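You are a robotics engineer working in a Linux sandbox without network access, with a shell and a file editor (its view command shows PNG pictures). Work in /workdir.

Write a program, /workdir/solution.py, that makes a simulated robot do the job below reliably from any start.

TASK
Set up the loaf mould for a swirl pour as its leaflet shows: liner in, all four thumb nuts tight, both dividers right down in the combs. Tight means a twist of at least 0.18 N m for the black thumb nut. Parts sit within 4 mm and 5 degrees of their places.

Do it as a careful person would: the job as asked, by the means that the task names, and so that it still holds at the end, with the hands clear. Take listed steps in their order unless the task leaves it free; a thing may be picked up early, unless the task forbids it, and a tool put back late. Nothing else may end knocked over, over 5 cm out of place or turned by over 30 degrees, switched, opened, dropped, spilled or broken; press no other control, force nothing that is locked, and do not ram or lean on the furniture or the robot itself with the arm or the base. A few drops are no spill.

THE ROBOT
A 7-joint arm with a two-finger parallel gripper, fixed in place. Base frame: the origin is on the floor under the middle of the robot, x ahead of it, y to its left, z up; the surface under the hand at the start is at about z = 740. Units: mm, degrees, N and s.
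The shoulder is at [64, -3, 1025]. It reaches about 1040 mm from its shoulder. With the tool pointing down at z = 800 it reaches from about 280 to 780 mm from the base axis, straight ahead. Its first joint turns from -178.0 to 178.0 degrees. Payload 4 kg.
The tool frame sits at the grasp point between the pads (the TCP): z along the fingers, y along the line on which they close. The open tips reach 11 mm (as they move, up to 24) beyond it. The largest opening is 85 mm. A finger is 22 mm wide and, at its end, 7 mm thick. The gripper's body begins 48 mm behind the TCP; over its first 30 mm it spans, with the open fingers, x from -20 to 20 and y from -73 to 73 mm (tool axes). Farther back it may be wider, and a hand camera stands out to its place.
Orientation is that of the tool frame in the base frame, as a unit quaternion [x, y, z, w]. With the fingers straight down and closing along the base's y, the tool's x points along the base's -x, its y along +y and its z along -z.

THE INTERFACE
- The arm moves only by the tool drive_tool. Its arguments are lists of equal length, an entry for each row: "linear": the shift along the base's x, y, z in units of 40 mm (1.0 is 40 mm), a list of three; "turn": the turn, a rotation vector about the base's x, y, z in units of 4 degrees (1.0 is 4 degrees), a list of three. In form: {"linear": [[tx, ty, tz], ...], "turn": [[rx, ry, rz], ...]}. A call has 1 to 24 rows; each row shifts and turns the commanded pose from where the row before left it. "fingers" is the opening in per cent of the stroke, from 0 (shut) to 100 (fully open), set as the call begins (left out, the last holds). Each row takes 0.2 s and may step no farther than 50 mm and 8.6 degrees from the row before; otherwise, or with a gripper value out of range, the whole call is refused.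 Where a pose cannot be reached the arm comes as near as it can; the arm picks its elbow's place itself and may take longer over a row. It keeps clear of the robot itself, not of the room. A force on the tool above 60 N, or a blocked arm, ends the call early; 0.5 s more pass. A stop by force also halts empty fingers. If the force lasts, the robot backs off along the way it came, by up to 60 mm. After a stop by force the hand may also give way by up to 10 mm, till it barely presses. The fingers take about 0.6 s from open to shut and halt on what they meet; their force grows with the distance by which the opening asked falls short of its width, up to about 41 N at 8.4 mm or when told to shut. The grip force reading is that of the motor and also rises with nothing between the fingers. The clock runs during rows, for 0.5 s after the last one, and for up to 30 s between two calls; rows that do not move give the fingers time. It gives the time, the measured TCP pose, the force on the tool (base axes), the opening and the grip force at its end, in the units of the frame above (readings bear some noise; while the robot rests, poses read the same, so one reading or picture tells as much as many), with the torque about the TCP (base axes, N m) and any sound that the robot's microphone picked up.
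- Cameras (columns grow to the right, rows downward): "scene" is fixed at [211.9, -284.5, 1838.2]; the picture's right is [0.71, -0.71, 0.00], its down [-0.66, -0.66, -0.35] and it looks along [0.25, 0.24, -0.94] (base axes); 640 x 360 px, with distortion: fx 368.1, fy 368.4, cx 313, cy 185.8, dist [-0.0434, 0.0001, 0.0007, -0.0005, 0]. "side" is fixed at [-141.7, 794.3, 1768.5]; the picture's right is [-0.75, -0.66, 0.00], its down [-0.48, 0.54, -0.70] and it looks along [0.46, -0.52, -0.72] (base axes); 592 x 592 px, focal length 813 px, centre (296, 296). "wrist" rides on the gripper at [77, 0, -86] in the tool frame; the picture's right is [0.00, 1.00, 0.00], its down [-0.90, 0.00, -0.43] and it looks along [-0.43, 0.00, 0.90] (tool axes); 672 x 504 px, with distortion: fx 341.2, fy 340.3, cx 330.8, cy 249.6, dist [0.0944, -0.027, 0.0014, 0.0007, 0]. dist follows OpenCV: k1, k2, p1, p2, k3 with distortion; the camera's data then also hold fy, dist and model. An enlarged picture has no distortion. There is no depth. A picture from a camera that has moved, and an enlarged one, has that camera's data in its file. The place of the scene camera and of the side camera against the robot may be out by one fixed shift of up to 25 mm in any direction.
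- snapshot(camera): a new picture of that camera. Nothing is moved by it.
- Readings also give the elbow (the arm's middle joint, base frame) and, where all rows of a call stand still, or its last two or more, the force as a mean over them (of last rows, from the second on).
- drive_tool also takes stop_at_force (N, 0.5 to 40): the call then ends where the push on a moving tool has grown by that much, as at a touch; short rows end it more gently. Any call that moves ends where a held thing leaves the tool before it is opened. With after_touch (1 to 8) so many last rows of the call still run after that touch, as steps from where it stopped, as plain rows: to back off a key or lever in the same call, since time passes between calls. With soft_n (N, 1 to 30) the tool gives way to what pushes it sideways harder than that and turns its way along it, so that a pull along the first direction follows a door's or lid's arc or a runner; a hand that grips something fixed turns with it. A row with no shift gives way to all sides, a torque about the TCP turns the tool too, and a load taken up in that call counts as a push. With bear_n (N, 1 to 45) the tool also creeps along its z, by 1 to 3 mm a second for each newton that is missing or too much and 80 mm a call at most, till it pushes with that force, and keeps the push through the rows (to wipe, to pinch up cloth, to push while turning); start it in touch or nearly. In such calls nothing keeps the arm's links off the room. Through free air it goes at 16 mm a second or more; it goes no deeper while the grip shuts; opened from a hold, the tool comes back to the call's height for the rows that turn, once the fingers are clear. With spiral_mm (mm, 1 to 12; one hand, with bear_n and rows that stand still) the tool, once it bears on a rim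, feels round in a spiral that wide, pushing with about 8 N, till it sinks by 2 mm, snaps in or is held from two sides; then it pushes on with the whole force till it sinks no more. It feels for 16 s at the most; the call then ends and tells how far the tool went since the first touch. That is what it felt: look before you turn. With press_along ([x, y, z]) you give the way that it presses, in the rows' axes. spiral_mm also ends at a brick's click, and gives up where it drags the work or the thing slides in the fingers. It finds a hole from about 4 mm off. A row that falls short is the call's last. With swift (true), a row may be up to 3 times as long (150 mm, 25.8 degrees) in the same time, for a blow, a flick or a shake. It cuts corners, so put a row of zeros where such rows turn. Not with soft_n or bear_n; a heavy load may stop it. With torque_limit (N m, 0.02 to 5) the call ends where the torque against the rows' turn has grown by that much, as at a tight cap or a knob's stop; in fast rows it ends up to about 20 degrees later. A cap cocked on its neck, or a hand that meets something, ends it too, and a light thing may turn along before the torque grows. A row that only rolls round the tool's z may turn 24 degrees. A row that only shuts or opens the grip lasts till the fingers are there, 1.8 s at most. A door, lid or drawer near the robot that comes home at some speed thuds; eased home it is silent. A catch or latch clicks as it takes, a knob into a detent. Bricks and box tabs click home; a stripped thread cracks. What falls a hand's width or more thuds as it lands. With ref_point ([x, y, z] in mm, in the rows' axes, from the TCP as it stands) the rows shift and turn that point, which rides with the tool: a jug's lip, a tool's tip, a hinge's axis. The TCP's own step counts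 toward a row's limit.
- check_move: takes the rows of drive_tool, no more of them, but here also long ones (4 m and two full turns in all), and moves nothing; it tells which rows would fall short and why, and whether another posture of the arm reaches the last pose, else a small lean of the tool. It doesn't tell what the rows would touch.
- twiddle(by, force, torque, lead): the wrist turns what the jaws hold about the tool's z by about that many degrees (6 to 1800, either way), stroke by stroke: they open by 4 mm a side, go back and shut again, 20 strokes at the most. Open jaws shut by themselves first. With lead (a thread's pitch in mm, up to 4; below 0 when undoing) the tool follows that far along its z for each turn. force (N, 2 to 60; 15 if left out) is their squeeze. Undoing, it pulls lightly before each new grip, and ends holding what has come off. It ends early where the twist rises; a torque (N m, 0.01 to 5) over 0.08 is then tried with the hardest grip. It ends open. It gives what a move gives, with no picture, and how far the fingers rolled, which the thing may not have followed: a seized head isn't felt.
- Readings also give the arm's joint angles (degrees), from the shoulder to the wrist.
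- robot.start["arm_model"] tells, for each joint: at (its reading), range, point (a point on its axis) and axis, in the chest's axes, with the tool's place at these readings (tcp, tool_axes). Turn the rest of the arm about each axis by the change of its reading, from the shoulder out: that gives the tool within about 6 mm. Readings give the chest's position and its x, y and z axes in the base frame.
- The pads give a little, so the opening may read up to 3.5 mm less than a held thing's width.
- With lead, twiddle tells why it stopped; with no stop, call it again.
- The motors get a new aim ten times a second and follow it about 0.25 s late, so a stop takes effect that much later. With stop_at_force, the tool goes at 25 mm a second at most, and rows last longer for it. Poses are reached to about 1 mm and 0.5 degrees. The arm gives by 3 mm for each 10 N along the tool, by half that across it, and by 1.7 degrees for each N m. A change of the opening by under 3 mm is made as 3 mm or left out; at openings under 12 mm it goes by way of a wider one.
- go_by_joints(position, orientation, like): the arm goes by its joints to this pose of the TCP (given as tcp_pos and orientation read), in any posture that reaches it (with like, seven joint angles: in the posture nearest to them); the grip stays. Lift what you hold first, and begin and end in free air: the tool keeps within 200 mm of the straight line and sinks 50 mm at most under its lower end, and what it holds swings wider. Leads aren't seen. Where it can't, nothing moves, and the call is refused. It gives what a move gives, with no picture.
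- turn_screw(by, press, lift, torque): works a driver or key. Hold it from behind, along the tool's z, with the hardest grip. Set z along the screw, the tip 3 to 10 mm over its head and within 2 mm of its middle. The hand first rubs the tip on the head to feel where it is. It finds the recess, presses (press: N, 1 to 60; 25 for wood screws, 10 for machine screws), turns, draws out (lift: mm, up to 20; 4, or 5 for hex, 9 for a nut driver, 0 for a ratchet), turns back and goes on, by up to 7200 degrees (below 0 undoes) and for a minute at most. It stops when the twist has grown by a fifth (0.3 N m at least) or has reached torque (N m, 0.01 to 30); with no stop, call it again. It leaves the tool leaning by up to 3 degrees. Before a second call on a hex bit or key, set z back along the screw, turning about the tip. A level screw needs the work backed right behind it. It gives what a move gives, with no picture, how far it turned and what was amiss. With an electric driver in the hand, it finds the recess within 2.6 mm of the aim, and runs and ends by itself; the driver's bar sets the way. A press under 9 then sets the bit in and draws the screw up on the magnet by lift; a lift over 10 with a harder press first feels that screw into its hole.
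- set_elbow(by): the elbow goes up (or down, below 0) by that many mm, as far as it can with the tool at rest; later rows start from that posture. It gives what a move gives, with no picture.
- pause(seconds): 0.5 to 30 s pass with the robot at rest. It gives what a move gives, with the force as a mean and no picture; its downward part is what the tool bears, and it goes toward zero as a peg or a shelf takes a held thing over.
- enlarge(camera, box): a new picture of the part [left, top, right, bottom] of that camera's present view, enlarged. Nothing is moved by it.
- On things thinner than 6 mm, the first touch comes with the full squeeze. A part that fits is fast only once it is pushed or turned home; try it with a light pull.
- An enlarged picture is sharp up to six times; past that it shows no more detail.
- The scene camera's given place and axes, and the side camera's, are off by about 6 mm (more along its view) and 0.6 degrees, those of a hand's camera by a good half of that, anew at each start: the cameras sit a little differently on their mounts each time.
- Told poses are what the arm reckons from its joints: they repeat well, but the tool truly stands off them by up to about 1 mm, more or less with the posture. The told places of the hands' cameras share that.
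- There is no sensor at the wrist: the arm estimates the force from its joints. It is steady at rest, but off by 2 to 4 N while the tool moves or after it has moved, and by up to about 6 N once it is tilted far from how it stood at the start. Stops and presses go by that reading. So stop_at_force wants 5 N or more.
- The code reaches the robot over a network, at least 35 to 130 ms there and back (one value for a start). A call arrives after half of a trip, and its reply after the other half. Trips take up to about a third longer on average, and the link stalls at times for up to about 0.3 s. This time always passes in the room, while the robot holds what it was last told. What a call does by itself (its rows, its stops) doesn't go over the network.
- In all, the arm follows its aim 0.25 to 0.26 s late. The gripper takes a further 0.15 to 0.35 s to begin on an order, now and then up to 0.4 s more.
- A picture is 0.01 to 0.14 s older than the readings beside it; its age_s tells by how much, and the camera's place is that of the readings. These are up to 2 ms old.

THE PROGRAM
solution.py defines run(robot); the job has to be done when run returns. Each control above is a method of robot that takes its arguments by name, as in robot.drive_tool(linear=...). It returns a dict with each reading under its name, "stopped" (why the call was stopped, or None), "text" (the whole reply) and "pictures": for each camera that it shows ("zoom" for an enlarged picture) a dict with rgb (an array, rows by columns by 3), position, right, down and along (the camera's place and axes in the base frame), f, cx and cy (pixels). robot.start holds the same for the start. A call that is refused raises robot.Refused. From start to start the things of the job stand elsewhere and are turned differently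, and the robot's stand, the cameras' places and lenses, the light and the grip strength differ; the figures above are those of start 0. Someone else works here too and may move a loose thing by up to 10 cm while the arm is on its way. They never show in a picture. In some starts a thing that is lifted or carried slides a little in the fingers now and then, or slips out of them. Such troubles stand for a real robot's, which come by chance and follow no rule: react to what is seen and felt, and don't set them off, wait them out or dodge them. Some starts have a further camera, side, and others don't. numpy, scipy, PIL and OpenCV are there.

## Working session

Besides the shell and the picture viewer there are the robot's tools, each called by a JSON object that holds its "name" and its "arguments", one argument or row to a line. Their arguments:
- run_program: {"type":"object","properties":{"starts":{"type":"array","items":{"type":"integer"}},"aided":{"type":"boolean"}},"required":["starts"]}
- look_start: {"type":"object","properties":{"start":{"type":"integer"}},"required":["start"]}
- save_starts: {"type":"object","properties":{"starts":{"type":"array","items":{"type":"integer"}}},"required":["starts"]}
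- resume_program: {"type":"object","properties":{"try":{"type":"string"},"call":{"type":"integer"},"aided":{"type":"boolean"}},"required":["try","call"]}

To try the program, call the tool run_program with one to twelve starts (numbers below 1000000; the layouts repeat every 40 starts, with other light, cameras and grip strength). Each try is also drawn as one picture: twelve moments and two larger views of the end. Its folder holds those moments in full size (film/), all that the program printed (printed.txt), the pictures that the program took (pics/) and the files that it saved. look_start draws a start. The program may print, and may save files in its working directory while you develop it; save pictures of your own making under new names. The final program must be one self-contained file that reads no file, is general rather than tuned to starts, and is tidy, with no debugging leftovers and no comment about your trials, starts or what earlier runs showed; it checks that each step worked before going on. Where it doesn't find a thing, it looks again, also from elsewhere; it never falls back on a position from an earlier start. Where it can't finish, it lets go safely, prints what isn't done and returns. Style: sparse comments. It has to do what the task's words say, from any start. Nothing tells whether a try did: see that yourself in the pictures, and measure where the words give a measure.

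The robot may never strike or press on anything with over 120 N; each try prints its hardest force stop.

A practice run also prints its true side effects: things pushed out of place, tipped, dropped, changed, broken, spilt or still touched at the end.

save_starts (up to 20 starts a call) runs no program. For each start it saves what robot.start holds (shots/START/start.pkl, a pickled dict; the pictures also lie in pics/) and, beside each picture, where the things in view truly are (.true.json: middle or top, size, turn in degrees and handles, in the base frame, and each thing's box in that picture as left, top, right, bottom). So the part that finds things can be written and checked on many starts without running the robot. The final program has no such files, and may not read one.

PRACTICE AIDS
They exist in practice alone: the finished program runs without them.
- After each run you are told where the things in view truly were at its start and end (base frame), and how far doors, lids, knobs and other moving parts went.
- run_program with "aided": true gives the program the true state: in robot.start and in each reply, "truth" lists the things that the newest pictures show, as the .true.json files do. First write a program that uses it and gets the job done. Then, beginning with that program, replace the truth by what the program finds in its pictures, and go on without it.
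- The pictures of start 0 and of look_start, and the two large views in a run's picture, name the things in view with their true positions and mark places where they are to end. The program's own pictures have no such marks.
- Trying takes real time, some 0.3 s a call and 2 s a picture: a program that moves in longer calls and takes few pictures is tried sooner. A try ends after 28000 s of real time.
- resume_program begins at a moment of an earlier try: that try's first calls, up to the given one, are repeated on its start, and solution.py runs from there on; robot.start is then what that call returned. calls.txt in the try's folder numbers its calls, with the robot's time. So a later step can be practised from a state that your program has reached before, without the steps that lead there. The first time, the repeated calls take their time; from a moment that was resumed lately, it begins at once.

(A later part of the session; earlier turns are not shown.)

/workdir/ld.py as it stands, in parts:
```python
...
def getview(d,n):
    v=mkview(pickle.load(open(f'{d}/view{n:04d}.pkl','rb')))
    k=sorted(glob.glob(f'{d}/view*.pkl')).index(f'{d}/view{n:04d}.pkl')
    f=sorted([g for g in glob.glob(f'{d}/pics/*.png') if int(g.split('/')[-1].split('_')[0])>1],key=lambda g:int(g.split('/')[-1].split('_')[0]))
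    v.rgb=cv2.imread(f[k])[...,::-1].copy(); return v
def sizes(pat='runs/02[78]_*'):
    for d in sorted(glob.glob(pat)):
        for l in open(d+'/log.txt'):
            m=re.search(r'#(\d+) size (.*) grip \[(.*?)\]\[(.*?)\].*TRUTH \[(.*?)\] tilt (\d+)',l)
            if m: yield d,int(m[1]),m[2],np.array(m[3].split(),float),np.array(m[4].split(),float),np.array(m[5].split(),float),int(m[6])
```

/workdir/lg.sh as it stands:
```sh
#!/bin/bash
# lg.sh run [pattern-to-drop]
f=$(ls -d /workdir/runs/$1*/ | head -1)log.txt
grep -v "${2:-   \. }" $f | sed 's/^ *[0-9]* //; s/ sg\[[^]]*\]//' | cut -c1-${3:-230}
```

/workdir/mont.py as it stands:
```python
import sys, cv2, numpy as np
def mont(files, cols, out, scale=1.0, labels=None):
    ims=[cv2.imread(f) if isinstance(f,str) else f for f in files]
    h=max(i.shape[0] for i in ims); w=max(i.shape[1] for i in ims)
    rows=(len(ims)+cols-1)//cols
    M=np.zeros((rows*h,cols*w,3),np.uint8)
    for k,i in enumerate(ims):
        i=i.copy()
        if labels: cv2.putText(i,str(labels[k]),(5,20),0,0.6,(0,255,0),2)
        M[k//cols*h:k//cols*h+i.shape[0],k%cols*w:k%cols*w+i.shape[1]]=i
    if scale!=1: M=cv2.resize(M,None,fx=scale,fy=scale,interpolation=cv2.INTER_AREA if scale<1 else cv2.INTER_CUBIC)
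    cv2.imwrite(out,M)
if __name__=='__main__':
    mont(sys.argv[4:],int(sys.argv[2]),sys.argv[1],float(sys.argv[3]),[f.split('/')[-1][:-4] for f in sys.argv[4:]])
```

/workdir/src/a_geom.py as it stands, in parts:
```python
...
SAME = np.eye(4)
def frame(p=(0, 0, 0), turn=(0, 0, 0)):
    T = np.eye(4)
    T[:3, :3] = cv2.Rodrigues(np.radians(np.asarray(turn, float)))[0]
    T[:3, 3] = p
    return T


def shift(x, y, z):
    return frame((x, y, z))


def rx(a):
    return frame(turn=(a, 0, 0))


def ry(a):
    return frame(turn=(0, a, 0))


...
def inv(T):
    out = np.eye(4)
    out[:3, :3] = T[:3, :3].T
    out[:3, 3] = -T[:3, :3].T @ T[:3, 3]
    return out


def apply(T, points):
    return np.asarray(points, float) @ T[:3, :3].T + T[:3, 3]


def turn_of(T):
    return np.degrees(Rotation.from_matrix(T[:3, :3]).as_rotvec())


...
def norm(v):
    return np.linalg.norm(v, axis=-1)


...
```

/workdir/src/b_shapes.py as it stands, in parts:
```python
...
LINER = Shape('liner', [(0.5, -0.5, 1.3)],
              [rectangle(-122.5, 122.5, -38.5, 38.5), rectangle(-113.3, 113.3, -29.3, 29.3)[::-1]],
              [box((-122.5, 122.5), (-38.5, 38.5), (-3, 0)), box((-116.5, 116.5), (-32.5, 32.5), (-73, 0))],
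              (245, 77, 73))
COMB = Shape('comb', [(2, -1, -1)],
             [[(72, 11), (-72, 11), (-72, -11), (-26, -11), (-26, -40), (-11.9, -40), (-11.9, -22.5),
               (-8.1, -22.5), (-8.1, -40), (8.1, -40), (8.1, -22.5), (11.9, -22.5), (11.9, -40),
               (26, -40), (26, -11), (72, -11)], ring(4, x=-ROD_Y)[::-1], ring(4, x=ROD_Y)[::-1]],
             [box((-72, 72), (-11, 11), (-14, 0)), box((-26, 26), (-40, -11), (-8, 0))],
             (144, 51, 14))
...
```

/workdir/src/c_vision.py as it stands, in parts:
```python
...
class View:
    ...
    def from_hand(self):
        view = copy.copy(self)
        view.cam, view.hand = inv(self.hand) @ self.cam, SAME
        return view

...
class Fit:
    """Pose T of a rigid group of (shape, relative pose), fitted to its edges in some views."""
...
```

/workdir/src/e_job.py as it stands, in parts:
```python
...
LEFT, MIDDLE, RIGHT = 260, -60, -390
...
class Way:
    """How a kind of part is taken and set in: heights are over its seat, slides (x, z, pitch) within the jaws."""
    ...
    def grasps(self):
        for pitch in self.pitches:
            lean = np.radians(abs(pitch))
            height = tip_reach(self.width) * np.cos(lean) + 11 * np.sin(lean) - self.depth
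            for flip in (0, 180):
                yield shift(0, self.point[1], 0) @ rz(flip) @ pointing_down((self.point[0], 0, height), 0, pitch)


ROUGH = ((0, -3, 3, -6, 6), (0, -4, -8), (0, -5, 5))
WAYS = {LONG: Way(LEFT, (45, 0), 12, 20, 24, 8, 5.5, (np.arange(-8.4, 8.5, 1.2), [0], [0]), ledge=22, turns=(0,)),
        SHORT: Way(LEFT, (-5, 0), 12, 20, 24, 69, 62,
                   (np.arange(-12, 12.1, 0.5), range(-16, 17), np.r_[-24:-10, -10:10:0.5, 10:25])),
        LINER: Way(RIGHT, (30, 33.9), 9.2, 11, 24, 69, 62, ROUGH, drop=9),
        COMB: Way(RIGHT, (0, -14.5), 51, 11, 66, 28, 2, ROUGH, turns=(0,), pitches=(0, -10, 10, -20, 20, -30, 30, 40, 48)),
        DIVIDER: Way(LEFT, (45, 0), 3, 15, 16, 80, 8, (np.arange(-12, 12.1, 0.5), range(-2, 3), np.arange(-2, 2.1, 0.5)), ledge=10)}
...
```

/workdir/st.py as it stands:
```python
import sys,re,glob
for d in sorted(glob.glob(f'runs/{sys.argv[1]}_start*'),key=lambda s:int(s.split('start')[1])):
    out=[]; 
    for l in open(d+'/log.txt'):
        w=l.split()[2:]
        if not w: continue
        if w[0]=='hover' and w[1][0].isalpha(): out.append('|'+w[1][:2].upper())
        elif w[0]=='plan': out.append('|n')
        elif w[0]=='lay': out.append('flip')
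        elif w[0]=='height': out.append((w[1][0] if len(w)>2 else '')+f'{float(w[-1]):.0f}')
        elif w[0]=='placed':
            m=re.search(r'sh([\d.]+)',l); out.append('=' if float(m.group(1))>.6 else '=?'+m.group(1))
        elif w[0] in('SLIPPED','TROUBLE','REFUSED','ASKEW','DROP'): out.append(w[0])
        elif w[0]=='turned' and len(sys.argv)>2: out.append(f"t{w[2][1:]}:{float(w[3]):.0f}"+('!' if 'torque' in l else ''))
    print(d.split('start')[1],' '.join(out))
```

{"name": "run_program", "arguments": {
  "starts": [62,72,76,82,84,87,88,89,91,93],
  "aided": true
}}

```text
start 62: the program ran to its end; ended at 1807 s after 755 calls; force stops 0; side effects: none; picture: runs/031_start62/film.png
truly, at the start (base frame, mm): grooved mould base middle [534.0, -120.0, 798.0], turned -93.0 degrees; purple mould liner middle [541.0, -365.0, 787.0], turned -89.0 degrees; long mould wall middle [523.0, 304.0, 789.0], turned 5.0 degrees; short mould wall middle [474.0, 107.0, 785.0], turned -85.0 degrees; red comb clamp middle [460.0, -464.0, 758.0], turned -89.0 degrees; swirl divider middle [530.0, 208.0, 801.0], turned 5.0 degrees; long mould wall middle [527.0, 254.0, 789.0], turned 5.0 degrees; short mould wall middle [603.0, 117.0, 785.0], turned -85.0 degrees; red comb clamp middle [675.0, -542.0, 758.0], turned 179.0 degrees; swirl divider middle [534.0, 163.0, 801.0], turned 5.0 degrees; black thumb nut middle [401.0, -565.0, 758.0], turned -139.0 degrees; black thumb nut middle [487.0, -528.0, 758.0], turned -45.0 degrees; black thumb nut middle [563.0, -524.0, 758.0], turned 21.0 degrees; black thumb nut middle [614.0, -530.0, 758.0], turned -11.0 degrees; slotted parts board middle [531.0, 207.0, 753.0], turned -85.0 degrees
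truly, at the end (base frame, mm): grooved mould base middle [531.0, -122.0, 798.0], turned -93.0 degrees; purple mould liner middle [532.0, -122.0, 796.0], turned 177.0 degrees; long mould wall middle [491.0, -119.0, 790.0], turned -93.0 degrees; short mould wall middle [524.0, -245.0, 794.0], turned -94.0 degrees; red comb clamp middle [525.0, -242.0, 836.0], turned 87.0 degrees; swirl divider middle [521.0, -121.0, 814.0], turned -93.0 degrees; long mould wall middle [571.0, -124.0, 790.0], turned 87.0 degrees; short mould wall middle [538.0, 2.0, 794.0], turned -93.0 degrees; red comb clamp middle [537.0, -1.0, 836.0], turned -93.0 degrees; swirl divider middle [539.0, -122.0, 814.0], turned -93.0 degrees; black thumb nut middle [480.0, 17.0, 850.0], turned -83.0 degrees; black thumb nut middle [466.0, -254.0, 850.0], turned -59.0 degrees; black thumb nut middle [596.0, 11.0, 850.0], turned -3.0 degrees; black thumb nut middle [582.0, -260.0, 850.0], turned -101.0 degrees; fittings board middle [543.0, -440.0, 745.0], turned -89.0 degrees
The mould is set up.

start 72: the program ran to its end; ended at 1909 s after 806 calls; force stops 0; side effects: none; picture: runs/031_start72/film.png
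truly, at the start (base frame, mm): grooved mould base middle [619.0, -40.0, 798.0], turned -87.0 degrees; purple mould liner middle [637.0, -273.0, 787.0], turned -91.0 degrees; long mould wall middle [648.0, 398.0, 789.0], turned -6.0 degrees; short mould wall middle [562.0, 214.0, 785.0], turned -96.0 degrees; red comb clamp middle [519.0, -373.0, 758.0], turned -90.0 degrees; swirl divider middle [637.0, 303.0, 801.0], turned -6.0 degrees; long mould wall middle [642.0, 349.0, 789.0], turned -6.0 degrees; short mould wall middle [691.0, 199.0, 785.0], turned -96.0 degrees; red comb clamp middle [685.0, -373.0, 758.0], turned -90.0 degrees; swirl divider middle [632.0, 258.0, 801.0], turned -6.0 degrees; black thumb nut middle [514.0, -452.0, 758.0], turned 150.0 degrees; black thumb nut middle [573.0, -484.0, 752.0], turned 20.0 degrees; black thumb nut middle [655.0, -446.0, 758.0], turned -142.0 degrees; black thumb nut middle [722.0, -485.0, 750.0], turned -145.0 degrees
truly, at the end (base frame, mm): grooved mould base middle [620.0, -40.0, 798.0], turned -87.0 degrees; purple mould liner middle [619.0, -41.0, 796.0], turned -177.0 degrees; long mould wall middle [580.0, -42.0, 790.0], turned -87.0 degrees; short mould wall middle [626.0, -164.0, 794.0], turned -87.0 degrees; red comb clamp middle [626.0, -161.0, 836.0], turned 94.0 degrees; swirl divider middle [610.0, -41.0, 814.0], turned -87.0 degrees; long mould wall middle [659.0, -38.0, 790.0], turned 93.0 degrees; short mould wall middle [613.0, 84.0, 794.0], turned -87.0 degrees; red comb clamp middle [614.0, 81.0, 836.0], turned -86.0 degrees; swirl divider middle [627.0, -39.0, 814.0], turned -87.0 degrees; black thumb nut middle [555.0, 93.0, 850.0], turned -59.0 degrees; black thumb nut middle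 [671.0, 99.0, 850.0], turned 134.0 degrees; black thumb nut middle [569.0, -178.0, 850.0], turned -141.0 degrees; black thumb nut middle [684.0, -172.0, 850.0], turned -134.0 degrees; fittings board middle [602.0, -350.0, 745.0], turned -90.0 degrees
The mould is set up.

start 76: the program ran to its end; ended at 1701 s after 693 calls; force stops 0; side effects: none; picture: runs/031_start76/film.png
truly, at the start (base frame, mm): grooved mould base middle [420.0, -81.0, 798.0], turned -91.0 degrees; purple mould liner middle [411.0, -323.0, 787.0], turned -87.0 degrees; long mould wall middle [395.0, 350.0, 789.0], turned 10.0 degrees; short mould wall middle [364.0, 149.0, 785.0], turned -80.0 degrees; red comb clamp middle [333.0, -424.0, 758.0], turned -87.0 degrees; swirl divider middle [411.0, 255.0, 801.0], turned 10.0 degrees; long mould wall middle [404.0, 301.0, 789.0], turned 10.0 degrees; short mould wall middle [492.0, 171.0, 785.0], turned -80.0 degrees; red comb clamp middle [499.0, -416.0, 758.0], turned -87.0 degrees; swirl divider middle [419.0, 211.0, 801.0], turned 10.0 degrees; black thumb nut middle [266.0, -525.0, 758.0], turned -13.0 degrees; black thumb nut middle [401.0, -533.0, 750.0], turned 24.0 degrees; black thumb nut middle [455.0, -493.0, 758.0], turned 3.0 degrees; black thumb nut middle [524.0, -504.0, 758.0], turned 118.0 degrees; slotted parts board middle [412.0, 253.0, 753.0], turned -80.0 degrees; loaf mould leaflet middle [722.0, 169.0, 873.0], turned -92.0 degrees
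truly, at the end (base frame, mm): grooved mould base middle [419.0, -81.0, 798.0], turned -90.0 degrees; purple mould liner middle [418.0, -80.0, 796.0], turned 180.0 degrees; long mould wall middle [379.0, -81.0, 790.0], turned -90.0 degrees; short mould wall middle [418.0, -205.0, 794.0], turned -91.0 degrees; red comb clamp middle [418.0, -202.0, 836.0], turned 90.0 degrees; swirl divider middle [409.0, -79.0, 814.0], turned -90.0 degrees; long mould wall middle [458.0, -81.0, 790.0], turned 90.0 degrees; short mould wall middle [420.0, 43.0, 794.0], turned -90.0 degrees; red comb clamp middle [420.0, 40.0, 836.0], turned -90.0 degrees; swirl divider middle [427.0, -80.0, 814.0], turned -90.0 degrees; black thumb nut middle [361.0, 55.0, 850.0], turned 33.0 degrees; black thumb nut middle [476.0, -217.0, 850.0], turned -3.0 degrees; black thumb nut middle [477.0, 54.0, 850.0], turned -49.0 degrees; black thumb nut middle [360.0, -216.0, 850.0], turned 89.0 degrees; fittings board middle [415.0, -398.0, 745.0], turned -87.0 degrees
The mould is set up.

start 82: the program ran to its end; ended at 1864 s after 739 calls; force stops 0; side effects: none; picture: runs/031_start82/film.png
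truly, at the start (base frame, mm): grooved mould base middle [468.0, -40.0, 798.0], turned -88.0 degrees; purple mould liner middle [424.0, -285.0, 787.0], turned -87.0 degrees; long mould wall middle [425.0, 388.0, 789.0], turned -1.0 degrees; short mould wall middle [356.0, 197.0, 785.0], turned -91.0 degrees; red comb clamp middle [347.0, -387.0, 758.0], turned -87.0 degrees; swirl divider middle [423.0, 292.0, 801.0], turned -1.0 degrees; long mould wall middle [424.0, 338.0, 789.0], turned -1.0 degrees; short mould wall middle [486.0, 194.0, 785.0], turned -91.0 degrees; red comb clamp middle [513.0, -378.0, 758.0], turned -87.0 degrees; swirl divider middle [422.0, 247.0, 801.0], turned -1.0 degrees; black thumb nut middle [306.0, -457.0, 758.0], turned 175.0 degrees; black thumb nut middle [399.0, -459.0, 758.0], turned 3.0 degrees; black thumb nut middle [470.0, -479.0, 758.0], turned -1.0 degrees; black thumb nut middle [553.0, -434.0, 758.0], turned 100.0 degrees; fittings board middle [428.0, -360.0, 745.0], turned -87.0 degrees; carton leaflet middle [791.0, -250.0, 873.0], turned -90.0 degrees
truly, at the end (base frame, mm): grooved mould base middle [464.0, -42.0, 798.0], turned -87.0 degrees; purple mould liner middle [464.0, -42.0, 796.0], turned -177.0 degrees; long mould wall middle [424.0, -43.0, 790.0], turned -88.0 degrees; short mould wall middle [469.0, -166.0, 794.0], turned -88.0 degrees; red comb clamp middle [470.0, -162.0, 836.0], turned 93.0 degrees; swirl divider middle [455.0, -42.0, 814.0], turned -88.0 degrees; long mould wall middle [503.0, -40.0, 790.0], turned 93.0 degrees; short mould wall middle [458.0, 82.0, 794.0], turned -87.0 degrees; red comb clamp middle [459.0, 78.0, 836.0], turned -87.0 degrees; swirl divider middle [471.0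, -41.0, 814.0], turned -88.0 degrees; black thumb nut middle [400.0, 91.0, 850.0], turned -139.0 degrees; black thumb nut middle [516.0, 96.0, 850.0], turned -7.0 degrees; black thumb nut middle [412.0, -180.0, 850.0], turned 8.0 degrees; black thumb nut middle [528.0, -174.0, 850.0], turned 52.0 degrees; fittings board middle [428.0, -360.0, 745.0], turned -87.0 degrees
The mould is set up.

start 84: the program ran to its end; ended at 371 s after 251 calls; force stops 0; side effects: none; picture: runs/031_start84/film.png
truly, at the start (base frame, mm): grooved mould base middle [545.0, -29.0, 798.0], turned -90.0 degrees; purple mould liner middle [545.0, -278.0, 787.0], turned -87.0 degrees; long mould wall middle [563.0, 403.0, 789.0], turned -5.0 degrees; short mould wall middle [482.0, 216.0, 785.0], turned -95.0 degrees; red comb clamp middle [468.0, -380.0, 758.0], turned -87.0 degrees; swirl divider middle [555.0, 307.0, 801.0], turned -5.0 degrees; long mould wall middle [559.0, 353.0, 789.0], turned -5.0 degrees; short mould wall middle [612.0, 205.0, 785.0], turned -95.0 degrees; red comb clamp middle [634.0, -370.0, 758.0], turned -87.0 degrees; swirl divider middle [551.0, 262.0, 801.0], turned -5.0 degrees; black thumb nut middle [417.0, -497.0, 749.0], turned -27.0 degrees; black thumb nut middle [465.0, -456.0, 758.0], turned -148.0 degrees; black thumb nut middle [590.0, -448.0, 758.0], turned 3.0 degrees; black thumb nut middle [670.0, -458.0, 758.0], turned 88.0 degrees; fittings board middle [549.0, -353.0, 745.0], turned -87.0 degrees; carton leaflet middle [891.0, -250.0, 873.0], turned -90.0 degrees
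truly, at the end (base frame, mm): grooved mould base middle [545.0, -29.0, 798.0], turned -90.0 degrees; purple mould liner middle [547.0, -18.0, 833.0], turned -180.0 degrees; long mould wall middle [506.0, -28.0, 790.0], turned -90.0 degrees; short mould wall middle [545.0, -152.0, 794.0], turned -90.0 degrees; red comb clamp middle [468.0, -380.0, 758.0], turned -87.0 degrees; swirl divider middle [555.0, 307.0, 801.0], turned -5.0 degrees; long mould wall middle [585.0, -28.0, 791.0], turned 90.0 degrees; short mould wall middle [545.0, 96.0, 794.0], turned -90.0 degrees; red comb clamp middle [634.0, -370.0, 758.0], turned -87.0 degrees; swirl divider middle [551.0, 262.0, 801.0], turned -5.0 degrees; black thumb nut middle [417.0, -497.0, 749.0], turned -27.0 degrees; black thumb nut middle [465.0, -456.0, 758.0], turned -148.0 degrees; black thumb nut middle [590.0, -448.0, 758.0], turned 3.0 degrees; black thumb nut middle [670.0, -458.0, 758.0], turned 88.0 degrees; slotted parts board middle [555.0, 305.0, 753.0], turned -95.0 degrees
Stopped: no liner in sight. Not done: liner, first comb, second comb, first two thumb nuts, last two thumb nuts, first divider, second divider.

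start 87: the program ran to its end; ended at 1768 s after 742 calls; force stops 0; side effects: none; picture: runs/031_start87/film.png
truly, at the start (base frame, mm): grooved mould base middle [530.0, 16.0, 798.0], turned -90.0 degrees; purple mould liner middle [584.0, -236.0, 787.0], turned -95.0 degrees; long mould wall middle [577.0, 446.0, 789.0], turned -1.0 degrees; short mould wall middle [509.0, 254.0, 785.0], turned -91.0 degrees; red comb clamp middle [492.0, -325.0, 758.0], turned -95.0 degrees; swirl divider middle [575.0, 350.0, 801.0], turned -1.0 degrees; long mould wall middle [576.0, 396.0, 789.0], turned -1.0 degrees; short mould wall middle [639.0, 252.0, 785.0], turned -91.0 degrees; red comb clamp middle [658.0, -341.0, 758.0], turned -95.0 degrees; swirl divider middle [575.0, 305.0, 801.0], turned -1.0 degrees; black thumb nut middle [414.0, -401.0, 758.0], turned -158.0 degrees; black thumb nut middle [520.0, -400.0, 758.0], turned 178.0 degrees; black thumb nut middle [577.0, -415.0, 758.0], turned -24.0 degrees; black thumb nut middle [652.0, -419.0, 758.0], turned -17.0 degrees; slotted parts board middle [575.0, 348.0, 753.0], turned -91.0 degrees
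truly, at the end (base frame, mm): grooved mould base middle [530.0, 16.0, 798.0], turned -90.0 degrees; purple mould liner middle [531.0, 17.0, 796.0], turned 0.0 degrees; long mould wall middle [490.0, 16.0, 790.0], turned -90.0 degrees; short mould wall middle [530.0, 140.0, 794.0], turned -90.0 degrees; red comb clamp middle [530.0, -105.0, 836.0], turned 90.0 degrees; swirl divider middle [520.0, 16.0, 814.0], turned 90.0 degrees; long mould wall middle [570.0, 16.0, 790.0], turned 90.0 degrees; short mould wall middle [529.0, -107.0, 794.0], turned -90.0 degrees; red comb clamp middle [530.0, 137.0, 836.0], turned -90.0 degrees; swirl divider middle [539.0, 16.0, 814.0], turned 90.0 degrees; black thumb nut middle [588.0, 151.0, 850.0], turned -169.0 degrees; black thumb nut middle [472.0, 151.0, 850.0], turned -152.0 degrees; black thumb nut middle [471.0, -120.0, 850.0], turned -20.0 degrees; black thumb nut middle [587.0, -120.0, 850.0], turned -109.0 degrees; slotted parts board middle [575.0, 348.0, 753.0], turned -91.0 degrees; loaf mould leaflet middle [856.0, 320.0, 873.0], turned -90.0 degrees
The mould is set up.

start 88: the program ran to its end; ended at 1735 s after 686 calls; force stops 0; side effects: none; picture: runs/031_start88/film.png
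truly, at the start (base frame, mm): grooved mould base middle [572.0, 20.0, 798.0], turned -90.0 degrees; purple mould liner middle [563.0, -226.0, 787.0], turned -94.0 degrees; long mould wall middle [572.0, 446.0, 789.0], turned -6.0 degrees; short mould wall middle [487.0, 261.0, 785.0], turned -96.0 degrees; red comb clamp middle [474.0, -318.0, 758.0], turned -94.0 degrees; swirl divider middle [562.0, 350.0, 801.0], turned -6.0 degrees; long mould wall middle [567.0, 396.0, 789.0], turned -6.0 degrees; short mould wall middle [616.0, 247.0, 785.0], turned -96.0 degrees; red comb clamp middle [640.0, -329.0, 758.0], turned -94.0 degrees; swirl divider middle [557.0, 306.0, 801.0], turned -6.0 degrees; black thumb nut middle [461.0, -389.0, 758.0], turned 167.0 degrees; black thumb nut middle [517.0, -395.0, 758.0], turned -4.0 degrees; black thumb nut middle [640.0, -393.0, 758.0], turned 170.0 degrees; black thumb nut middle [697.0, -422.0, 758.0], turned 113.0 degrees; fittings board middle [558.0, -301.0, 745.0], turned -94.0 degrees
truly, at the end (base frame, mm): grooved mould base middle [571.0, 19.0, 798.0], turned -90.0 degrees; purple mould liner middle [572.0, 20.0, 796.0], turned 0.0 degrees; long mould wall middle [531.0, 19.0, 790.0], turned -90.0 degrees; short mould wall middle [571.0, -104.0, 794.0], turned -89.0 degrees; red comb clamp middle [572.0, -102.0, 836.0], turned 91.0 degrees; swirl divider middle [561.0, 20.0, 814.0], turned 91.0 degrees; long mould wall middle [610.0, 20.0, 790.0], turned 90.0 degrees; short mould wall middle [570.0, 143.0, 794.0], turned -89.0 degrees; red comb clamp middle [570.0, 141.0, 836.0], turned -89.0 degrees; swirl divider middle [578.0, 19.0, 814.0], turned 91.0 degrees; black thumb nut middle [512.0, 154.0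, 850.0], turned -148.0 degrees; black thumb nut middle [628.0, 155.0, 850.0], turned -25.0 degrees; black thumb nut middle [514.0, -117.0, 850.0], turned 167.0 degrees; black thumb nut middle [630.0, -116.0, 850.0], turned 54.0 degrees; loaf mould leaflet middle [899.0, 259.0, 873.0], turned -90.0 degrees; slotted parts board middle [562.0, 349.0, 753.0], turned -96.0 degrees
The mould is set up.

start 89: the program ran to its end; ended at 179 s after 114 calls; force stops 0; side effects: none; picture: runs/031_start89/film.png
truly, at the start (base frame, mm): grooved mould base middle [566.0, -89.0, 798.0], turned -88.0 degrees; purple mould liner middle [548.0, -336.0, 787.0], turned -87.0 degrees; long mould wall middle [615.0, 344.0, 789.0], turned -8.0 degrees; short mould wall middle [524.0, 162.0, 785.0], turned -98.0 degrees; red comb clamp middle [469.0, -438.0, 758.0], turned -87.0 degrees; swirl divider middle [602.0, 249.0, 801.0], turned -8.0 degrees; long mould wall middle [608.0, 295.0, 789.0], turned -8.0 degrees; short mould wall middle [653.0, 144.0, 785.0], turned -98.0 degrees; red comb clamp middle [635.0, -430.0, 758.0], turned -87.0 degrees; swirl divider middle [596.0, 205.0, 801.0], turned -8.0 degrees; black thumb nut middle [451.0, -513.0, 758.0], turned 3.0 degrees; black thumb nut middle [505.0, -502.0, 758.0], turned -104.0 degrees; black thumb nut middle [591.0, -507.0, 758.0], turned 3.0 degrees; black thumb nut middle [700.0, -499.0, 758.0], turned 124.0 degrees; slotted parts board middle [602.0, 247.0, 753.0], turned -98.0 degrees
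truly, at the end (base frame, mm): grooved mould base middle [566.0, -89.0, 798.0], turned -88.0 degrees; purple mould liner middle [548.0, -336.0, 787.0], turned -87.0 degrees; long mould wall middle [617.0, 289.0, 770.0], turned -8.0 degrees; short mould wall middle [524.0, 162.0, 785.0], turned -98.0 degrees; red comb clamp middle [469.0, -438.0, 758.0], turned -87.0 degrees; swirl divider middle [602.0, 249.0, 801.0], turned -8.0 degrees; long mould wall middle [606.0, -86.0, 790.0], turned 92.0 degrees; short mould wall middle [653.0, 144.0, 785.0], turned -98.0 degrees; red comb clamp middle [635.0, -430.0, 758.0], turned -87.0 degrees; swirl divider middle [596.0, 205.0, 801.0], turned -8.0 degrees; black thumb nut middle [451.0, -513.0, 758.0], turned 3.0 degrees; black thumb nut middle [505.0, -502.0, 758.0], turned -104.0 degrees; black thumb nut middle [591.0, -507.0, 758.0], turned 3.0 degrees; black thumb nut middle [700.0, -499.0, 758.0], turned 124.0 degrees; fittings board middle [551.0, -411.0, 745.0], turned -87.0 degrees
Stopped: no long wall in sight. Not done: second long wall, first short wall, second short wall, liner, first comb, second comb, first two thumb nuts, last two thumb nuts, first divider, second divider.

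start 91: the program ran to its end; ended at 1811 s after 716 calls; force stops 0; side effects: none; picture: runs/031_start91/film.png
truly, at the start (base frame, mm): grooved mould base middle [560.0, -45.0, 798.0], turned -93.0 degrees; purple mould liner middle [551.0, -285.0, 787.0], turned -92.0 degrees; long mould wall middle [595.0, 391.0, 789.0], turned 1.0 degrees; short mould wall middle [532.0, 197.0, 785.0], turned -89.0 degrees; red comb clamp middle [464.0, -379.0, 758.0], turned -92.0 degrees; swirl divider middle [596.0, 295.0, 801.0], turned 1.0 degrees; long mould wall middle [595.0, 341.0, 789.0], turned 1.0 degrees; short mould wall middle [662.0, 198.0, 785.0], turned -89.0 degrees; red comb clamp middle [630.0, -386.0, 758.0], turned -92.0 degrees; swirl divider middle [596.0, 250.0, 801.0], turned 1.0 degrees; black thumb nut middle [439.0, -452.0, 758.0], turned -2.0 degrees; black thumb nut middle [503.0, -441.0, 758.0], turned 63.0 degrees; black thumb nut middle [579.0, -458.0, 758.0], turned -2.0 degrees; black thumb nut middle [699.0, -453.0, 758.0], turned 84.0 degrees; fittings board middle [548.0, -360.0, 745.0], turned -92.0 degrees; carton leaflet middle [891.0, -250.0, 873.0], turned -90.0 degrees
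truly, at the end (base frame, mm): grooved mould base middle [557.0, -46.0, 798.0], turned -92.0 degrees; purple mould liner middle [556.0, -46.0, 796.0], turned 178.0 degrees; long mould wall middle [517.0, -45.0, 790.0], turned -92.0 degrees; short mould wall middle [561.0, 77.0, 794.0], turned -92.0 degrees; red comb clamp middle [553.0, -167.0, 836.0], turned 87.0 degrees; swirl divider middle [549.0, -45.0, 814.0], turned -92.0 degrees; long mould wall middle [597.0, -48.0, 790.0], turned 88.0 degrees; short mould wall middle [552.0, -169.0, 794.0], turned -92.0 degrees; red comb clamp middle [563.0, 76.0, 836.0], turned -92.0 degrees; swirl divider middle [565.0, -46.0, 814.0], turned -92.0 degrees; black thumb nut middle [504.0, 92.0, 850.0], turned 34.0 degrees; black thumb nut middle [620.0, 87.0, 850.0], turned 29.0 degrees; black thumb nut middle [494.0, -179.0, 850.0], turned 2.0 degrees; black thumb nut middle [610.0, -184.0, 850.0], turned 23.0 degrees; fittings board middle [548.0, -360.0, 745.0], turned -92.0 degrees
The mould is set up.

start 93: the program ran to its end; ended at 193 s after 142 calls; force stops 0; side effects: none; picture: runs/031_start93/film.png
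truly, at the start (base frame, mm): grooved mould base middle [422.0, -80.0, 798.0], turned -90.0 degrees; purple mould liner middle [378.0, -325.0, 787.0], turned -87.0 degrees; long mould wall middle [452.0, 336.0, 789.0], turned -3.0 degrees; short mould wall middle [376.0, 147.0, 785.0], turned -93.0 degrees; red comb clamp middle [301.0, -427.0, 758.0], turned -87.0 degrees; swirl divider middle [446.0, 240.0, 801.0], turned -3.0 degrees; long mould wall middle [449.0, 286.0, 789.0], turned -3.0 degrees; short mould wall middle [506.0, 139.0, 785.0], turned -93.0 degrees; red comb clamp middle [467.0, -417.0, 758.0], turned -87.0 degrees; swirl divider middle [444.0, 195.0, 801.0], turned -3.0 degrees; black thumb nut middle [284.0, -503.0, 758.0], turned 3.0 degrees; black thumb nut middle [378.0, -501.0, 758.0], turned 171.0 degrees; black thumb nut middle [423.0, -494.0, 758.0], turned 3.0 degrees; black thumb nut middle [545.0, -477.0, 758.0], turned 33.0 degrees; slotted parts board middle [446.0, 238.0, 753.0], turned -93.0 degrees; loaf mould leaflet middle [737.0, 193.0, 873.0], turned -91.0 degrees
truly, at the end (base frame, mm): grooved mould base middle [422.0, -80.0, 798.0], turned -90.0 degrees; purple mould liner middle [378.0, -325.0, 787.0], turned -87.0 degrees; long mould wall middle [452.0, 343.0, 791.0], turned -3.0 degrees; short mould wall middle [376.0, 147.0, 785.0], turned -93.0 degrees; red comb clamp middle [301.0, -427.0, 758.0], turned -87.0 degrees; swirl divider middle [446.0, 240.0, 801.0], turned -3.0 degrees; long mould wall middle [451.0, 310.0, 786.0], turned -3.0 degrees; short mould wall middle [506.0, 139.0, 785.0], turned -93.0 degrees; red comb clamp middle [467.0, -417.0, 758.0], turned -87.0 degrees; swirl divider middle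 [444.0, 195.0, 801.0], turned -3.0 degrees; black thumb nut middle [284.0, -503.0, 758.0], turned 3.0 degrees; black thumb nut middle [378.0, -501.0, 758.0], turned 171.0 degrees; black thumb nut middle [423.0, -494.0, 758.0], turned 3.0 degrees; black thumb nut middle [545.0, -477.0, 758.0], turned 33.0 degrees; slotted parts board middle [446.0, 238.0, 753.0], turned -93.0 degrees; loaf mould leaflet middle [737.0, 193.0, 873.0], turned -91.0 degrees
Stopped: could not take the long wall. Not done: first long wall, second long wall, first short wall, second short wall, liner, first comb, second comb, first two thumb nuts, last two thumb nuts, first divider, second divider.
```

```bash
cd /workdir && python3 st.py 031 && for s in 84 89 93; do echo == $s; ./lg.sh 031_start$s NOTHING 170 | grep -v "cand\|go_by\|mould" | sed 's/ M [-0-9. ]* g / g /; s/ j [-0-9 ]*/ /' | grep -B3 -A6 SLIPPED | head -24; done
```

```text
62 |LO -0 = |LO SLIPPED |LO -1 = |SH 0 = |SH -0 = |LI 9 = |CO 0 = |CO |CO 8 s-0 = |n 14 s6 |n 14 s6 = |n 7 |n 13 s5 = |DI 1 = |DI |DI |DI 4 p3 =
72 |LO -1 = |LO -0 = |SH 0 = |SH -0 = |LI 9 = |CO 0 = |CO 7 s-1 = |n flip |n 7 |n 7 = |n SLIPPED |n flip |n 7 |n 7 = |DI 3 p3 = |DI 4 p3 =
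76 |LO -0 = |LO 2 p2 = |SH -0 = |SH 0 = |LI 9 = |CO 0 = |CO 7 s-1 = |n 6 |n 6 = |n 6 |n 6 = |DI 5 p3 = |DI 1 =
82 |LO -1 = |LO 0 = |SH 8 p-2 = |SH 0 = |LI 9 = |CO -1 = |CO -0 = |n 14 s3 |n 13 s6 = |n 14 s5 |n 6 = |DI 4 p3 = |DI 3 p3 =
84 |LO 0 = |LO 2 p-1 = |SH 1 = |SH -1 = |LI 26 p26 TROUBLE
87 |LO 0 = |LO -0 = |SH 1 = |SH 0 = |LI 9 = |CO 7 s-2 = |CO -0 = |n 7 |n 7 = |n |n 6 |n 6 = |DI 3 p3 = |DI 3 p3 =
88 |LO 0 = |LO 2 p-2 = |SH 0 = |SH -0 = |LI 9 = |CO -0 = |CO -0 = |n 7 |n 7 = |n 7 |n 13 s5 = |DI -1 = |DI -1 =
89 |LO 0 = |LO SLIPPED TROUBLE
91 |LO 1 = |LO -1 = |SH -0 = |SH 0 = |LI 10 = |CO 7 s-1 = |CO 7 s-0 = |n 13 s6 |n 14 s6 = |n 6 |n 13 s5 = |DI 3 p3 = |DI -0 =
93 |LO SLIPPED |LO |LO |LO |LO |LO |LO TROUBLE
== 84
== 89
#81    . drive 3 [ 0.  0. 30.] {} t 125.2 p 658.8 338.7 858.9 F 1.7 0.0 -3.5 g 12.0 24.1 
#81 SAVE held1 81
#82    . drive 17 [-130.58 -474.25   99.01] {} t 126.8 p 625.6 251.7 962.6 F 0.5 0.2 -0.6 g 0.0 19.2 stopped in row 6: the held thi
#82 SLIPPED long wall
#113 TROUBLE no long wall in sight
#114    . drive 1 [0. 0. 0.] {} t 179.4 p 380.0 -420.5 1089.4 F 1.0 0.1 0.2 g 0.0 20.2 
== 93
#42    . drive 3 [ 0.  0. 30.] {} t 70.5 p 493.5 282.6 862.5 F -2.1 -0.1 -2.0 g 12.0 30.0 
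#42 SAVE held0 42
#43    . drive 16 [ -32.7  -317.48   95.34] {} t 72.1 p 487.3 224.4 961.5 F -2.2 -1.0 -1.6 g 0.0 23.8 heard: thud stopped in row
#43 SLIPPED long wall
#52    . drive 2 [ -1.21   0.37 -58.49] {} t 85.9 p 496.9 347.7 902.0 F -2.3 -0.2 -0.6 g 0.0 23.6 
#54 hover long wall [453.36 349.58 827.09 y-3.09 t0.18] sh0.93/0.86/46
#55    . drive 1 [0. 0. 0.] {'fingers': 28.235294117647058} t 88.2 p 496.8 347.6 902.0 F -2.5 0.0 -1.1 g 24.1 0.1 
#56    . drive 2 [  1.03   0.1  -40.73] {} t 89.1 p 497.3 347.8 860.5 F -0.4 -1.3 0.4 g 24.1 0.0 
#57    . drive 1 [  0.53  -0.1  -29.23] {'stop_at_force': 10} t 90.9 p 498.3 349.1 836.8 F -1.1 -1.3 7.9 g 24.4 0.0 
#58    . drive 1 [0. 0. 0.] {'fingers': 0.0} t 92.4 p 498.5 348.8 835.3 F -1.6 0.7 5.2 g 15.1 29.6 
```

```bash
cd /workdir && ./lg.sh 031_start84 NOTHING 190 | grep -v "cand\|go_by" | sed 's/ M [-0-9. ]* g / g /; s/ j [-0-9 ]*/ /' | sed -n '/hover liner/,$p' | head -30; grep -h "size liner" runs/031*/log.txt | sed 's/^ *[0-9]* //' | cut -c1-150; ls runs/031_start84/*.jpg | tail -8
```

```text
#197 hover liner [544.27 -278.11 823.71 y3.51 t0.15] sh0.90/0.87/137
#198    . drive 1 [0. 0. 0.] {'fingers': 28.235294117647058} t 286.8 p 572.4 -242.5 907.2 F -1.4 -0.5 1.2 g 24.4 0.1 
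#199    . drive 2 [  0.06   0.03 -49.18] {} t 287.8 p 572.6 -242.8 857.3 F -0.9 0.2 0.7 g 24.4 0.1 
#200    . drive 1 [ -0.14   0.33 -20.28] {'stop_at_force': 10} t 289.2 p 572.4 -242.3 837.5 F 0.3 0.1 0.9 g 24.4 0.1 
#201    . drive 1 [0. 0. 0.] {'fingers': 0.0} t 290.4 p 572.2 -242.3 837.6 F 0.0 -0.7 0.8 g 9.7 36.2 
#202    . drive 3 [ 0.  0. 30.] {} t 291.6 p 572.1 -241.7 867.4 F -0.5 -0.2 -2.5 g 9.2 36.8 
#202 SAVE held4 202
#203    . drive 16 [  5.43 183.09  95.9 ] {} t 295.4 p 578.5 -58.1 963.3 F 0.7 0.3 -0.9 g 9.7 36.9 
#205 size liner grip [-24.01 -33.84 -17.07][ 0.84 -1.78 -0.  ] 0.82/0.78/51 TRUTH [-5.4  2.1  0.7] tilt 3/1.9 yaw -179.0
#205   mould [ 0.   -0.28 -0.47][ 0.05 -0.03  0.18] 1.00/22
#206    . drive 1 [  0.07   4.85 -39.44] {'stop_at_force': 12} t 299.5 p 578.4 -53.7 923.2 F -0.2 -0.1 -0.9 g 9.7 36.9 
#208 size liner grip [-24.01 -34.02 -17.03][ 1.44 -1.71 -0.03] 0.98/0.97/51 TRUTH [-5.8  1.   0.4] tilt 2/0.7 yaw -180.0
#208   mould [ 0.01 -0.13 -0.04][ 0.01 -0.    0.04] 1.00/33
#208 REL [ 0.05 -0.27 75.48][ 0.68  0.2  -0.39]
#209    . drive 1 [ 0.62  0.34 -2.8 ] {} t 301.6 p 579.6 -53.5 921.2 F -0.4 -0.1 -0.3 g 9.7 36.9 
#210    . drive 17 [ -0.6    0.24 -64.2 ] {'stop_at_force': 8} t 305.3 p 580.1 -56.6 873.8 F -1.5 0.5 1.6 g 9.7 36.8 stopped in row 15: the force on
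#210 height 25.955137707655
#211    . drive 20 [0. 0. 0.] {'bear_n': 18, 'press_along': [0, 0, -1]} t 309.9 p 581.2 -56.9 873.8 F -2.5 0.7 16.5 g 9.2 36.7 
#211 height push 25.76160749986228
#212    . drive 1 [0. 0. 0.] {'fingers': 28.235294117647058} t 312.2 p 581.2 -56.9 873.9 F -0.4 1.2 -0.1 g 23.7 0.1 
#213    . drive 3 [ 0.55 -1.14 29.97] {} t 313.4 p 580.8 -58.0 894.0 F -0.5 0.8 -0.3 g 23.7 0.0 
#214    . drive 3 [64.98  0.4  36.95] {'fingers': 100} t 315.1 p 645.5 -57.2 930.5 F -1.5 -0.2 -0.7 g 85.3 0.1 
#217    . drive 5 [-129.56   -1.07    3.91] {'fingers': 100} t 317.8 p 515.3 -58.7 935.2 F 1.5 -0.9 0.7 g 85.3 0.0 
#219   mould [1.42 0.23 0.1 ][-0.06  0.01 -0.03] 0.34/255
#219   mould [0.56 0.24 0.11][-0.06  0.01 -0.04] 0.36/242
#220    . drive 1 [ 0.    0.   25.23] {} t 320.2 p 516.2 -58.4 960.6 F 0.2 -0.1 -1.7 g 85.3 0.1 
#250 TROUBLE no liner in sight
#251    . drive 1 [0. 0. 0.] {} t 371.0 p 380.2 230.4 1089.9 F -0.3 -0.6 -0.3 g 85.3 0.0 
#221 size liner grip [-29.78 -33.99 -13.12][ 1.16  0.47 -0.04] 0.91/0.91/57 TRUTH [ 0.3 -1.1 -0.4] tilt 1/1.5 yaw 178.0
#224 size liner grip [-29.83 -33.99 -12.83][ 1.76  0.48 -0.03] 0.95/0.95/57 TRUTH [ 0.8 -1.5 -0.2] tilt 0/0.7 yaw 177.0
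#205 size liner grip [-31.36  33.76 -13.31][ -1.16   1.13 179.82] 0.58/0.59/60 TRUTH [-1.8  0.2  1.2] tilt 1/1.0 yaw -177.0
#208 size liner grip [-31.73  33.76 -13.24][ -0.98   2.59 179.72] 0.65/0.66/60 TRUTH [-2.8 -0.1  1.2] tilt 1/1.2 yaw -177.0
#209 size liner grip [-30.36 -33.56 -12.96][0.4  0.21 0.36] 0.91/0.91/77 TRUTH [ 1.5 -0.2 -2.2] tilt 1/0.3 yaw 180.0
#212 size liner grip [-30.43 -33.47 -12.65][1.   0.1  0.39] 0.92/0.92/77 TRUTH [ 1.7 -0.8 -2.5] tilt 0/0.7 yaw 180.0
#205 size liner grip [-29.9  -33.95 -13.75][ 1.52  0.06 -0.14] 0.78/0.76/73 TRUTH [-1.   0.2 -0.7] tilt 1/1.4 yaw -177.0
#208 size liner grip [-29.96 -33.97 -13.55][ 2.   -0.05 -0.07] 0.86/0.87/73 TRUTH [-0.5  0.3 -0.7] tilt 1/0.5 yaw -177.0
#205 size liner grip [-24.01 -33.84 -17.07][ 0.84 -1.78 -0.  ] 0.82/0.78/51 TRUTH [-5.4  2.1  0.7] tilt 3/1.9 yaw -179.0
#208 size liner grip [-24.01 -34.02 -17.03][ 1.44 -1.71 -0.03] 0.98/0.97/51 TRUTH [-5.8  1.   0.4] tilt 2/0.7 yaw -180.0
#218 size liner grip [-29.75  33.87 -13.63][  -0.33   -1.41 -179.99] 0.97/0.98/75 TRUTH [-0.4  0.8  0.3] tilt 1/1.0 yaw -1.0
#221 size liner grip [-29.75  33.9  -13.72][  -0.27   -1.63 -179.98] 0.97/0.98/75 TRUTH [0.1 0.8 0.4] tilt 0/0.4 yaw 0.0
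#205 size liner grip [-29.91  33.89 -13.36][  0.41   2.3  179.96] 0.97/0.97/60 TRUTH [ 0.8 -0.3 -0.6] tilt 1/1.7 yaw 0.0
#208 size liner grip [-29.94  34.   -13.32][  0.36   3.05 179.93] 0.98/0.99/62 TRUTH [ 0.8 -0.7 -0.9] tilt 1/0.7 yaw 0.0
#226 size liner grip [-29.69  33.7  -13.78][ -0.71   2.44 179.85] 0.61/0.61/77 TRUTH [-0.7  0.3  0.7] tilt 1/1.5 yaw 178.0
#229 size liner grip [-29.7   33.7  -14.16][ -1.14   4.41 179.74] 0.60/0.62/77 TRUTH [-0.3 -0.7  0.8] tilt 1/1.4 yaw 178.0
runs/031_start84/p142_0.jpg
runs/031_start84/p142_1.jpg
runs/031_start84/p186_0.jpg
runs/031_start84/p186_1.jpg
runs/031_start84/p61_0.jpg
runs/031_start84/p61_1.jpg
runs/031_start84/p98_0.jpg
runs/031_start84/p98_1.jpg
```

```bash
cd /workdir && python3 mont.py v/a.png 2 0.5 runs/031_start84/h205_0.jpg runs/031_start84/h208_0.jpg runs/031_start91/h226_0.jpg runs/031_start84/m219_0.jpg
```

```text
(no output)
```

View /workdir/v/a.png

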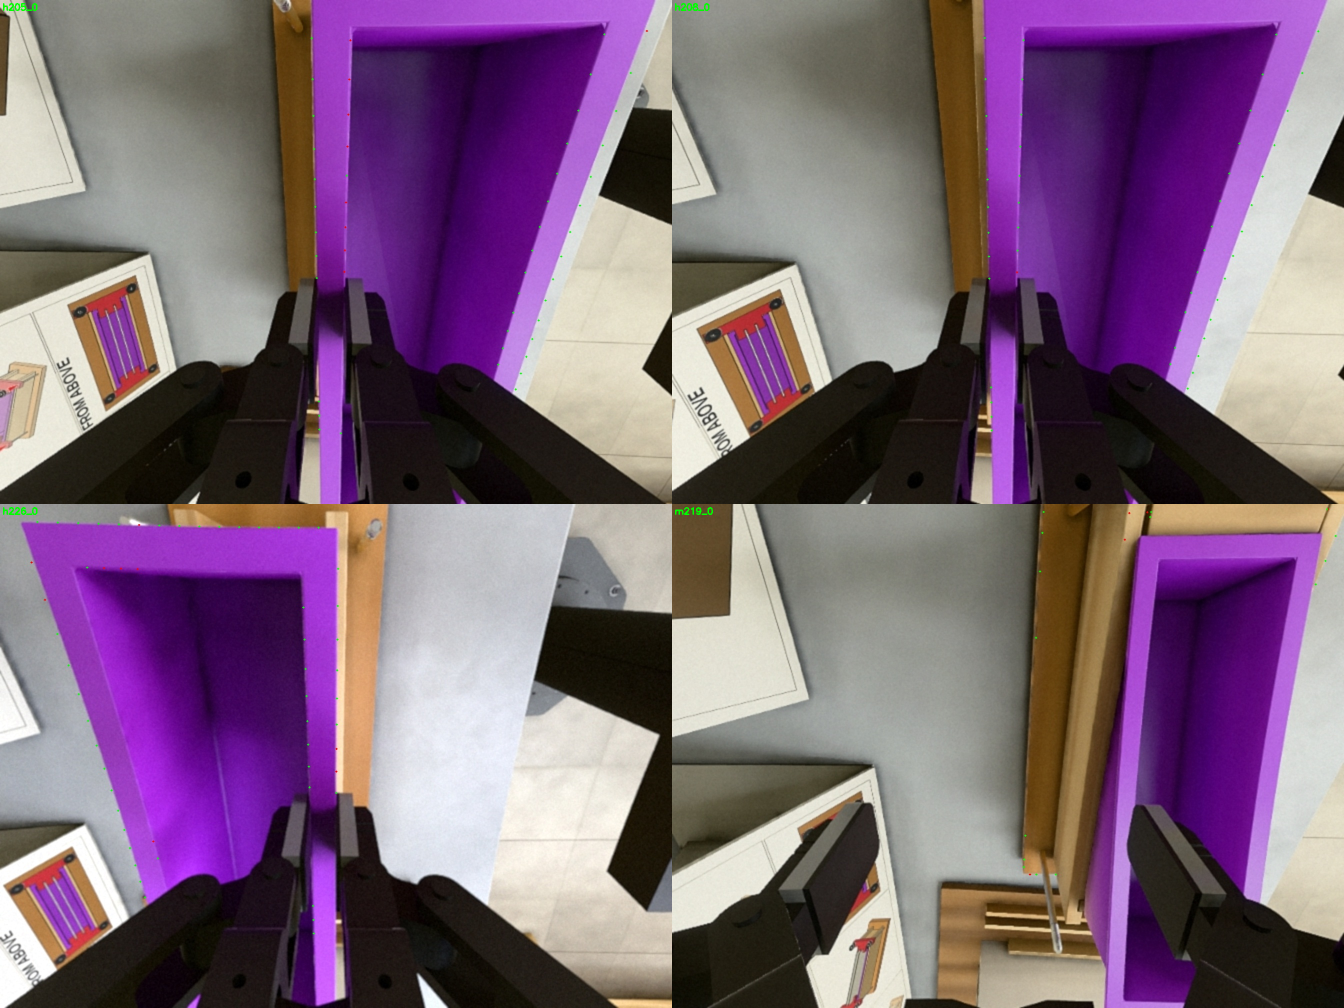

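```bash
cd /workdir && cat > t11.py <<'E'
exec(open('/workdir/ld.py').read())
import sys
shape={'liner':LINER,'comb':COMB}[sys.argv[1]]
if len(sys.argv)>3: exec(sys.argv[3])
errs=[]
for d,n,name,p,r,tr,tilt in sizes(sys.argv[2]):
    if name!=shape.name: continue
    v=getview(d,n); old=rx(180)@frame(p,r)
    if name=='liner':
        nom=min((inv(g) for g in Way(RIGHT,(30,33.9),9.2,11,24,69,62,ROUGH).grasps()),key=lambda g:norm(turn_of(inv(g)@old)))
    else: nom=min((inv(g) for g in WAYS[shape].grasps()),key=lambda g:norm(turn_of(inv(g)@old)))
    c=np.array((0,-14.5 if name=='comb' else 0,-shape.size[2]/2)); true=apply(old,c+tr)
    t=time.time()
    fits=[Fit([(shape,SAME)],nom@shift(x,0,z)@ry(pitch),[v.from_hand()],(1,.3,.7,1,1.5,.3)) for x,z,pitch in sorted(itertools.product(*ROUGH),key=norm)]
    f=max(fits,key=lambda f:f.seen*(f.share-.5)-.3*norm((f.T-nom)[:3,3]))
    e=f.T[:3,:3].T@(true-apply(f.T,c)); errs.append(e)
    print(d[5:],n,f'f{v.f[0]:.0f}','old',tr,'new',e.round(1),f'{f.share:.2f}/{f.seen}',turn_of(inv(nom)@f.T).round(1),f'first {fits[0].share:.2f}')
print(np.abs(errs).mean(0),np.abs(errs).max(0),time.time()-t)
E
python3 t11.py liner 'runs/03[01]_*' | cut -c1-150
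```

```text
030_start70 243 f341 old [-0.5 -0.1  0. ] new [-0.5 -0.1  0. ] 0.77/79 [ 1.3 -0.6  0. ] first 0.77
030_start70 246 f341 old [-1.1 -0.  -0.2] new [-1.1  0.3 -0. ] 0.72/79 [ 1.5 -0.6  0. ] first 0.72
031_start62 221 f341 old [ 0.3 -1.1 -0.4] new [ 0.3 -1.1 -0.4] 0.91/57 [ 1.2  0.5 -0. ] first 0.91
031_start62 224 f341 old [ 0.8 -1.5 -0.2] new [ 0.8 -1.2  0. ] 0.95/57 [ 1.2  0.5 -0.1] first 0.95
031_start72 205 f341 old [-1.8  0.2  1.2] new [5.5 0.7 1.2] 0.65/49 [-0.   0.6 -0.1] first 0.58
031_start72 208 f341 old [-2.8 -0.1  1.2] new [5.  0.9 1.4] 0.69/49 [ 0.1  0.7 -0.2] first 0.53
031_start76 209 f341 old [ 1.5 -0.2 -2.2] new [ 1.5 -0.2 -2.2] 0.91/77 [0.4 0.2 0.4] first 0.91
031_start76 212 f341 old [ 1.7 -0.8 -2.5] new [ 1.7 -0.5 -2.2] 0.92/77 [0.7 0.1 0.4] first 0.92
031_start82 205 f341 old [-1.   0.2 -0.7] new [-1.   0.2 -0.7] 0.78/73 [ 1.5  0.1 -0.1] first 0.78
031_start82 208 f341 old [-0.5  0.3 -0.7] new [-0.4  0.5 -0.7] 0.84/74 [ 1.5  0.2 -0.2] first 0.83
031_start84 205 f341 old [-5.4  2.1  0.7] new [3.8 2.  0.6] 0.79/62 [ 0.9 -1.7  0. ] first 0.40
031_start84 208 f341 old [-5.8  1.   0.4] new [3.4 1.2 0.5] 0.89/62 [ 1.1 -1.7 -0. ] first 0.52
031_start87 218 f341 old [-0.4  0.8  0.3] new [-0.4  0.8  0.3] 0.97/75 [ 0.9 -0.2  0. ] first 0.97
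031_start87 221 f341 old [0.1 0.8 0.4] new [0.7 2.  2.5] 0.99/76 [-0.6  0.7 -0.2] first 0.97
031_start88 205 f341 old [ 0.8 -0.3 -0.6] new [ 0.8 -0.3 -0.6] 0.97/60 [ 1.5 -0.3 -0. ] first 0.97
031_start88 208 f341 old [ 0.8 -0.7 -0.9] new [ 0.8 -0.4 -0.7] 0.98/60 [ 1.4 -0.3  0. ] first 0.98
031_start91 226 f341 old [-0.7  0.3  0.7] new [1.6 1.1 3.8] 0.62/79 [ 0.8  5.7 -0.4] first 0.61
031_start91 229 f341 old [-0.3 -0.7  0.8] new [-0.6  0.2  0.3] 0.62/77 [ 1.5 -0.  -0.2] first 0.62
[1.66 0.76 1.02] [5.49 2.04 3.84] 0.9357883930206299
```

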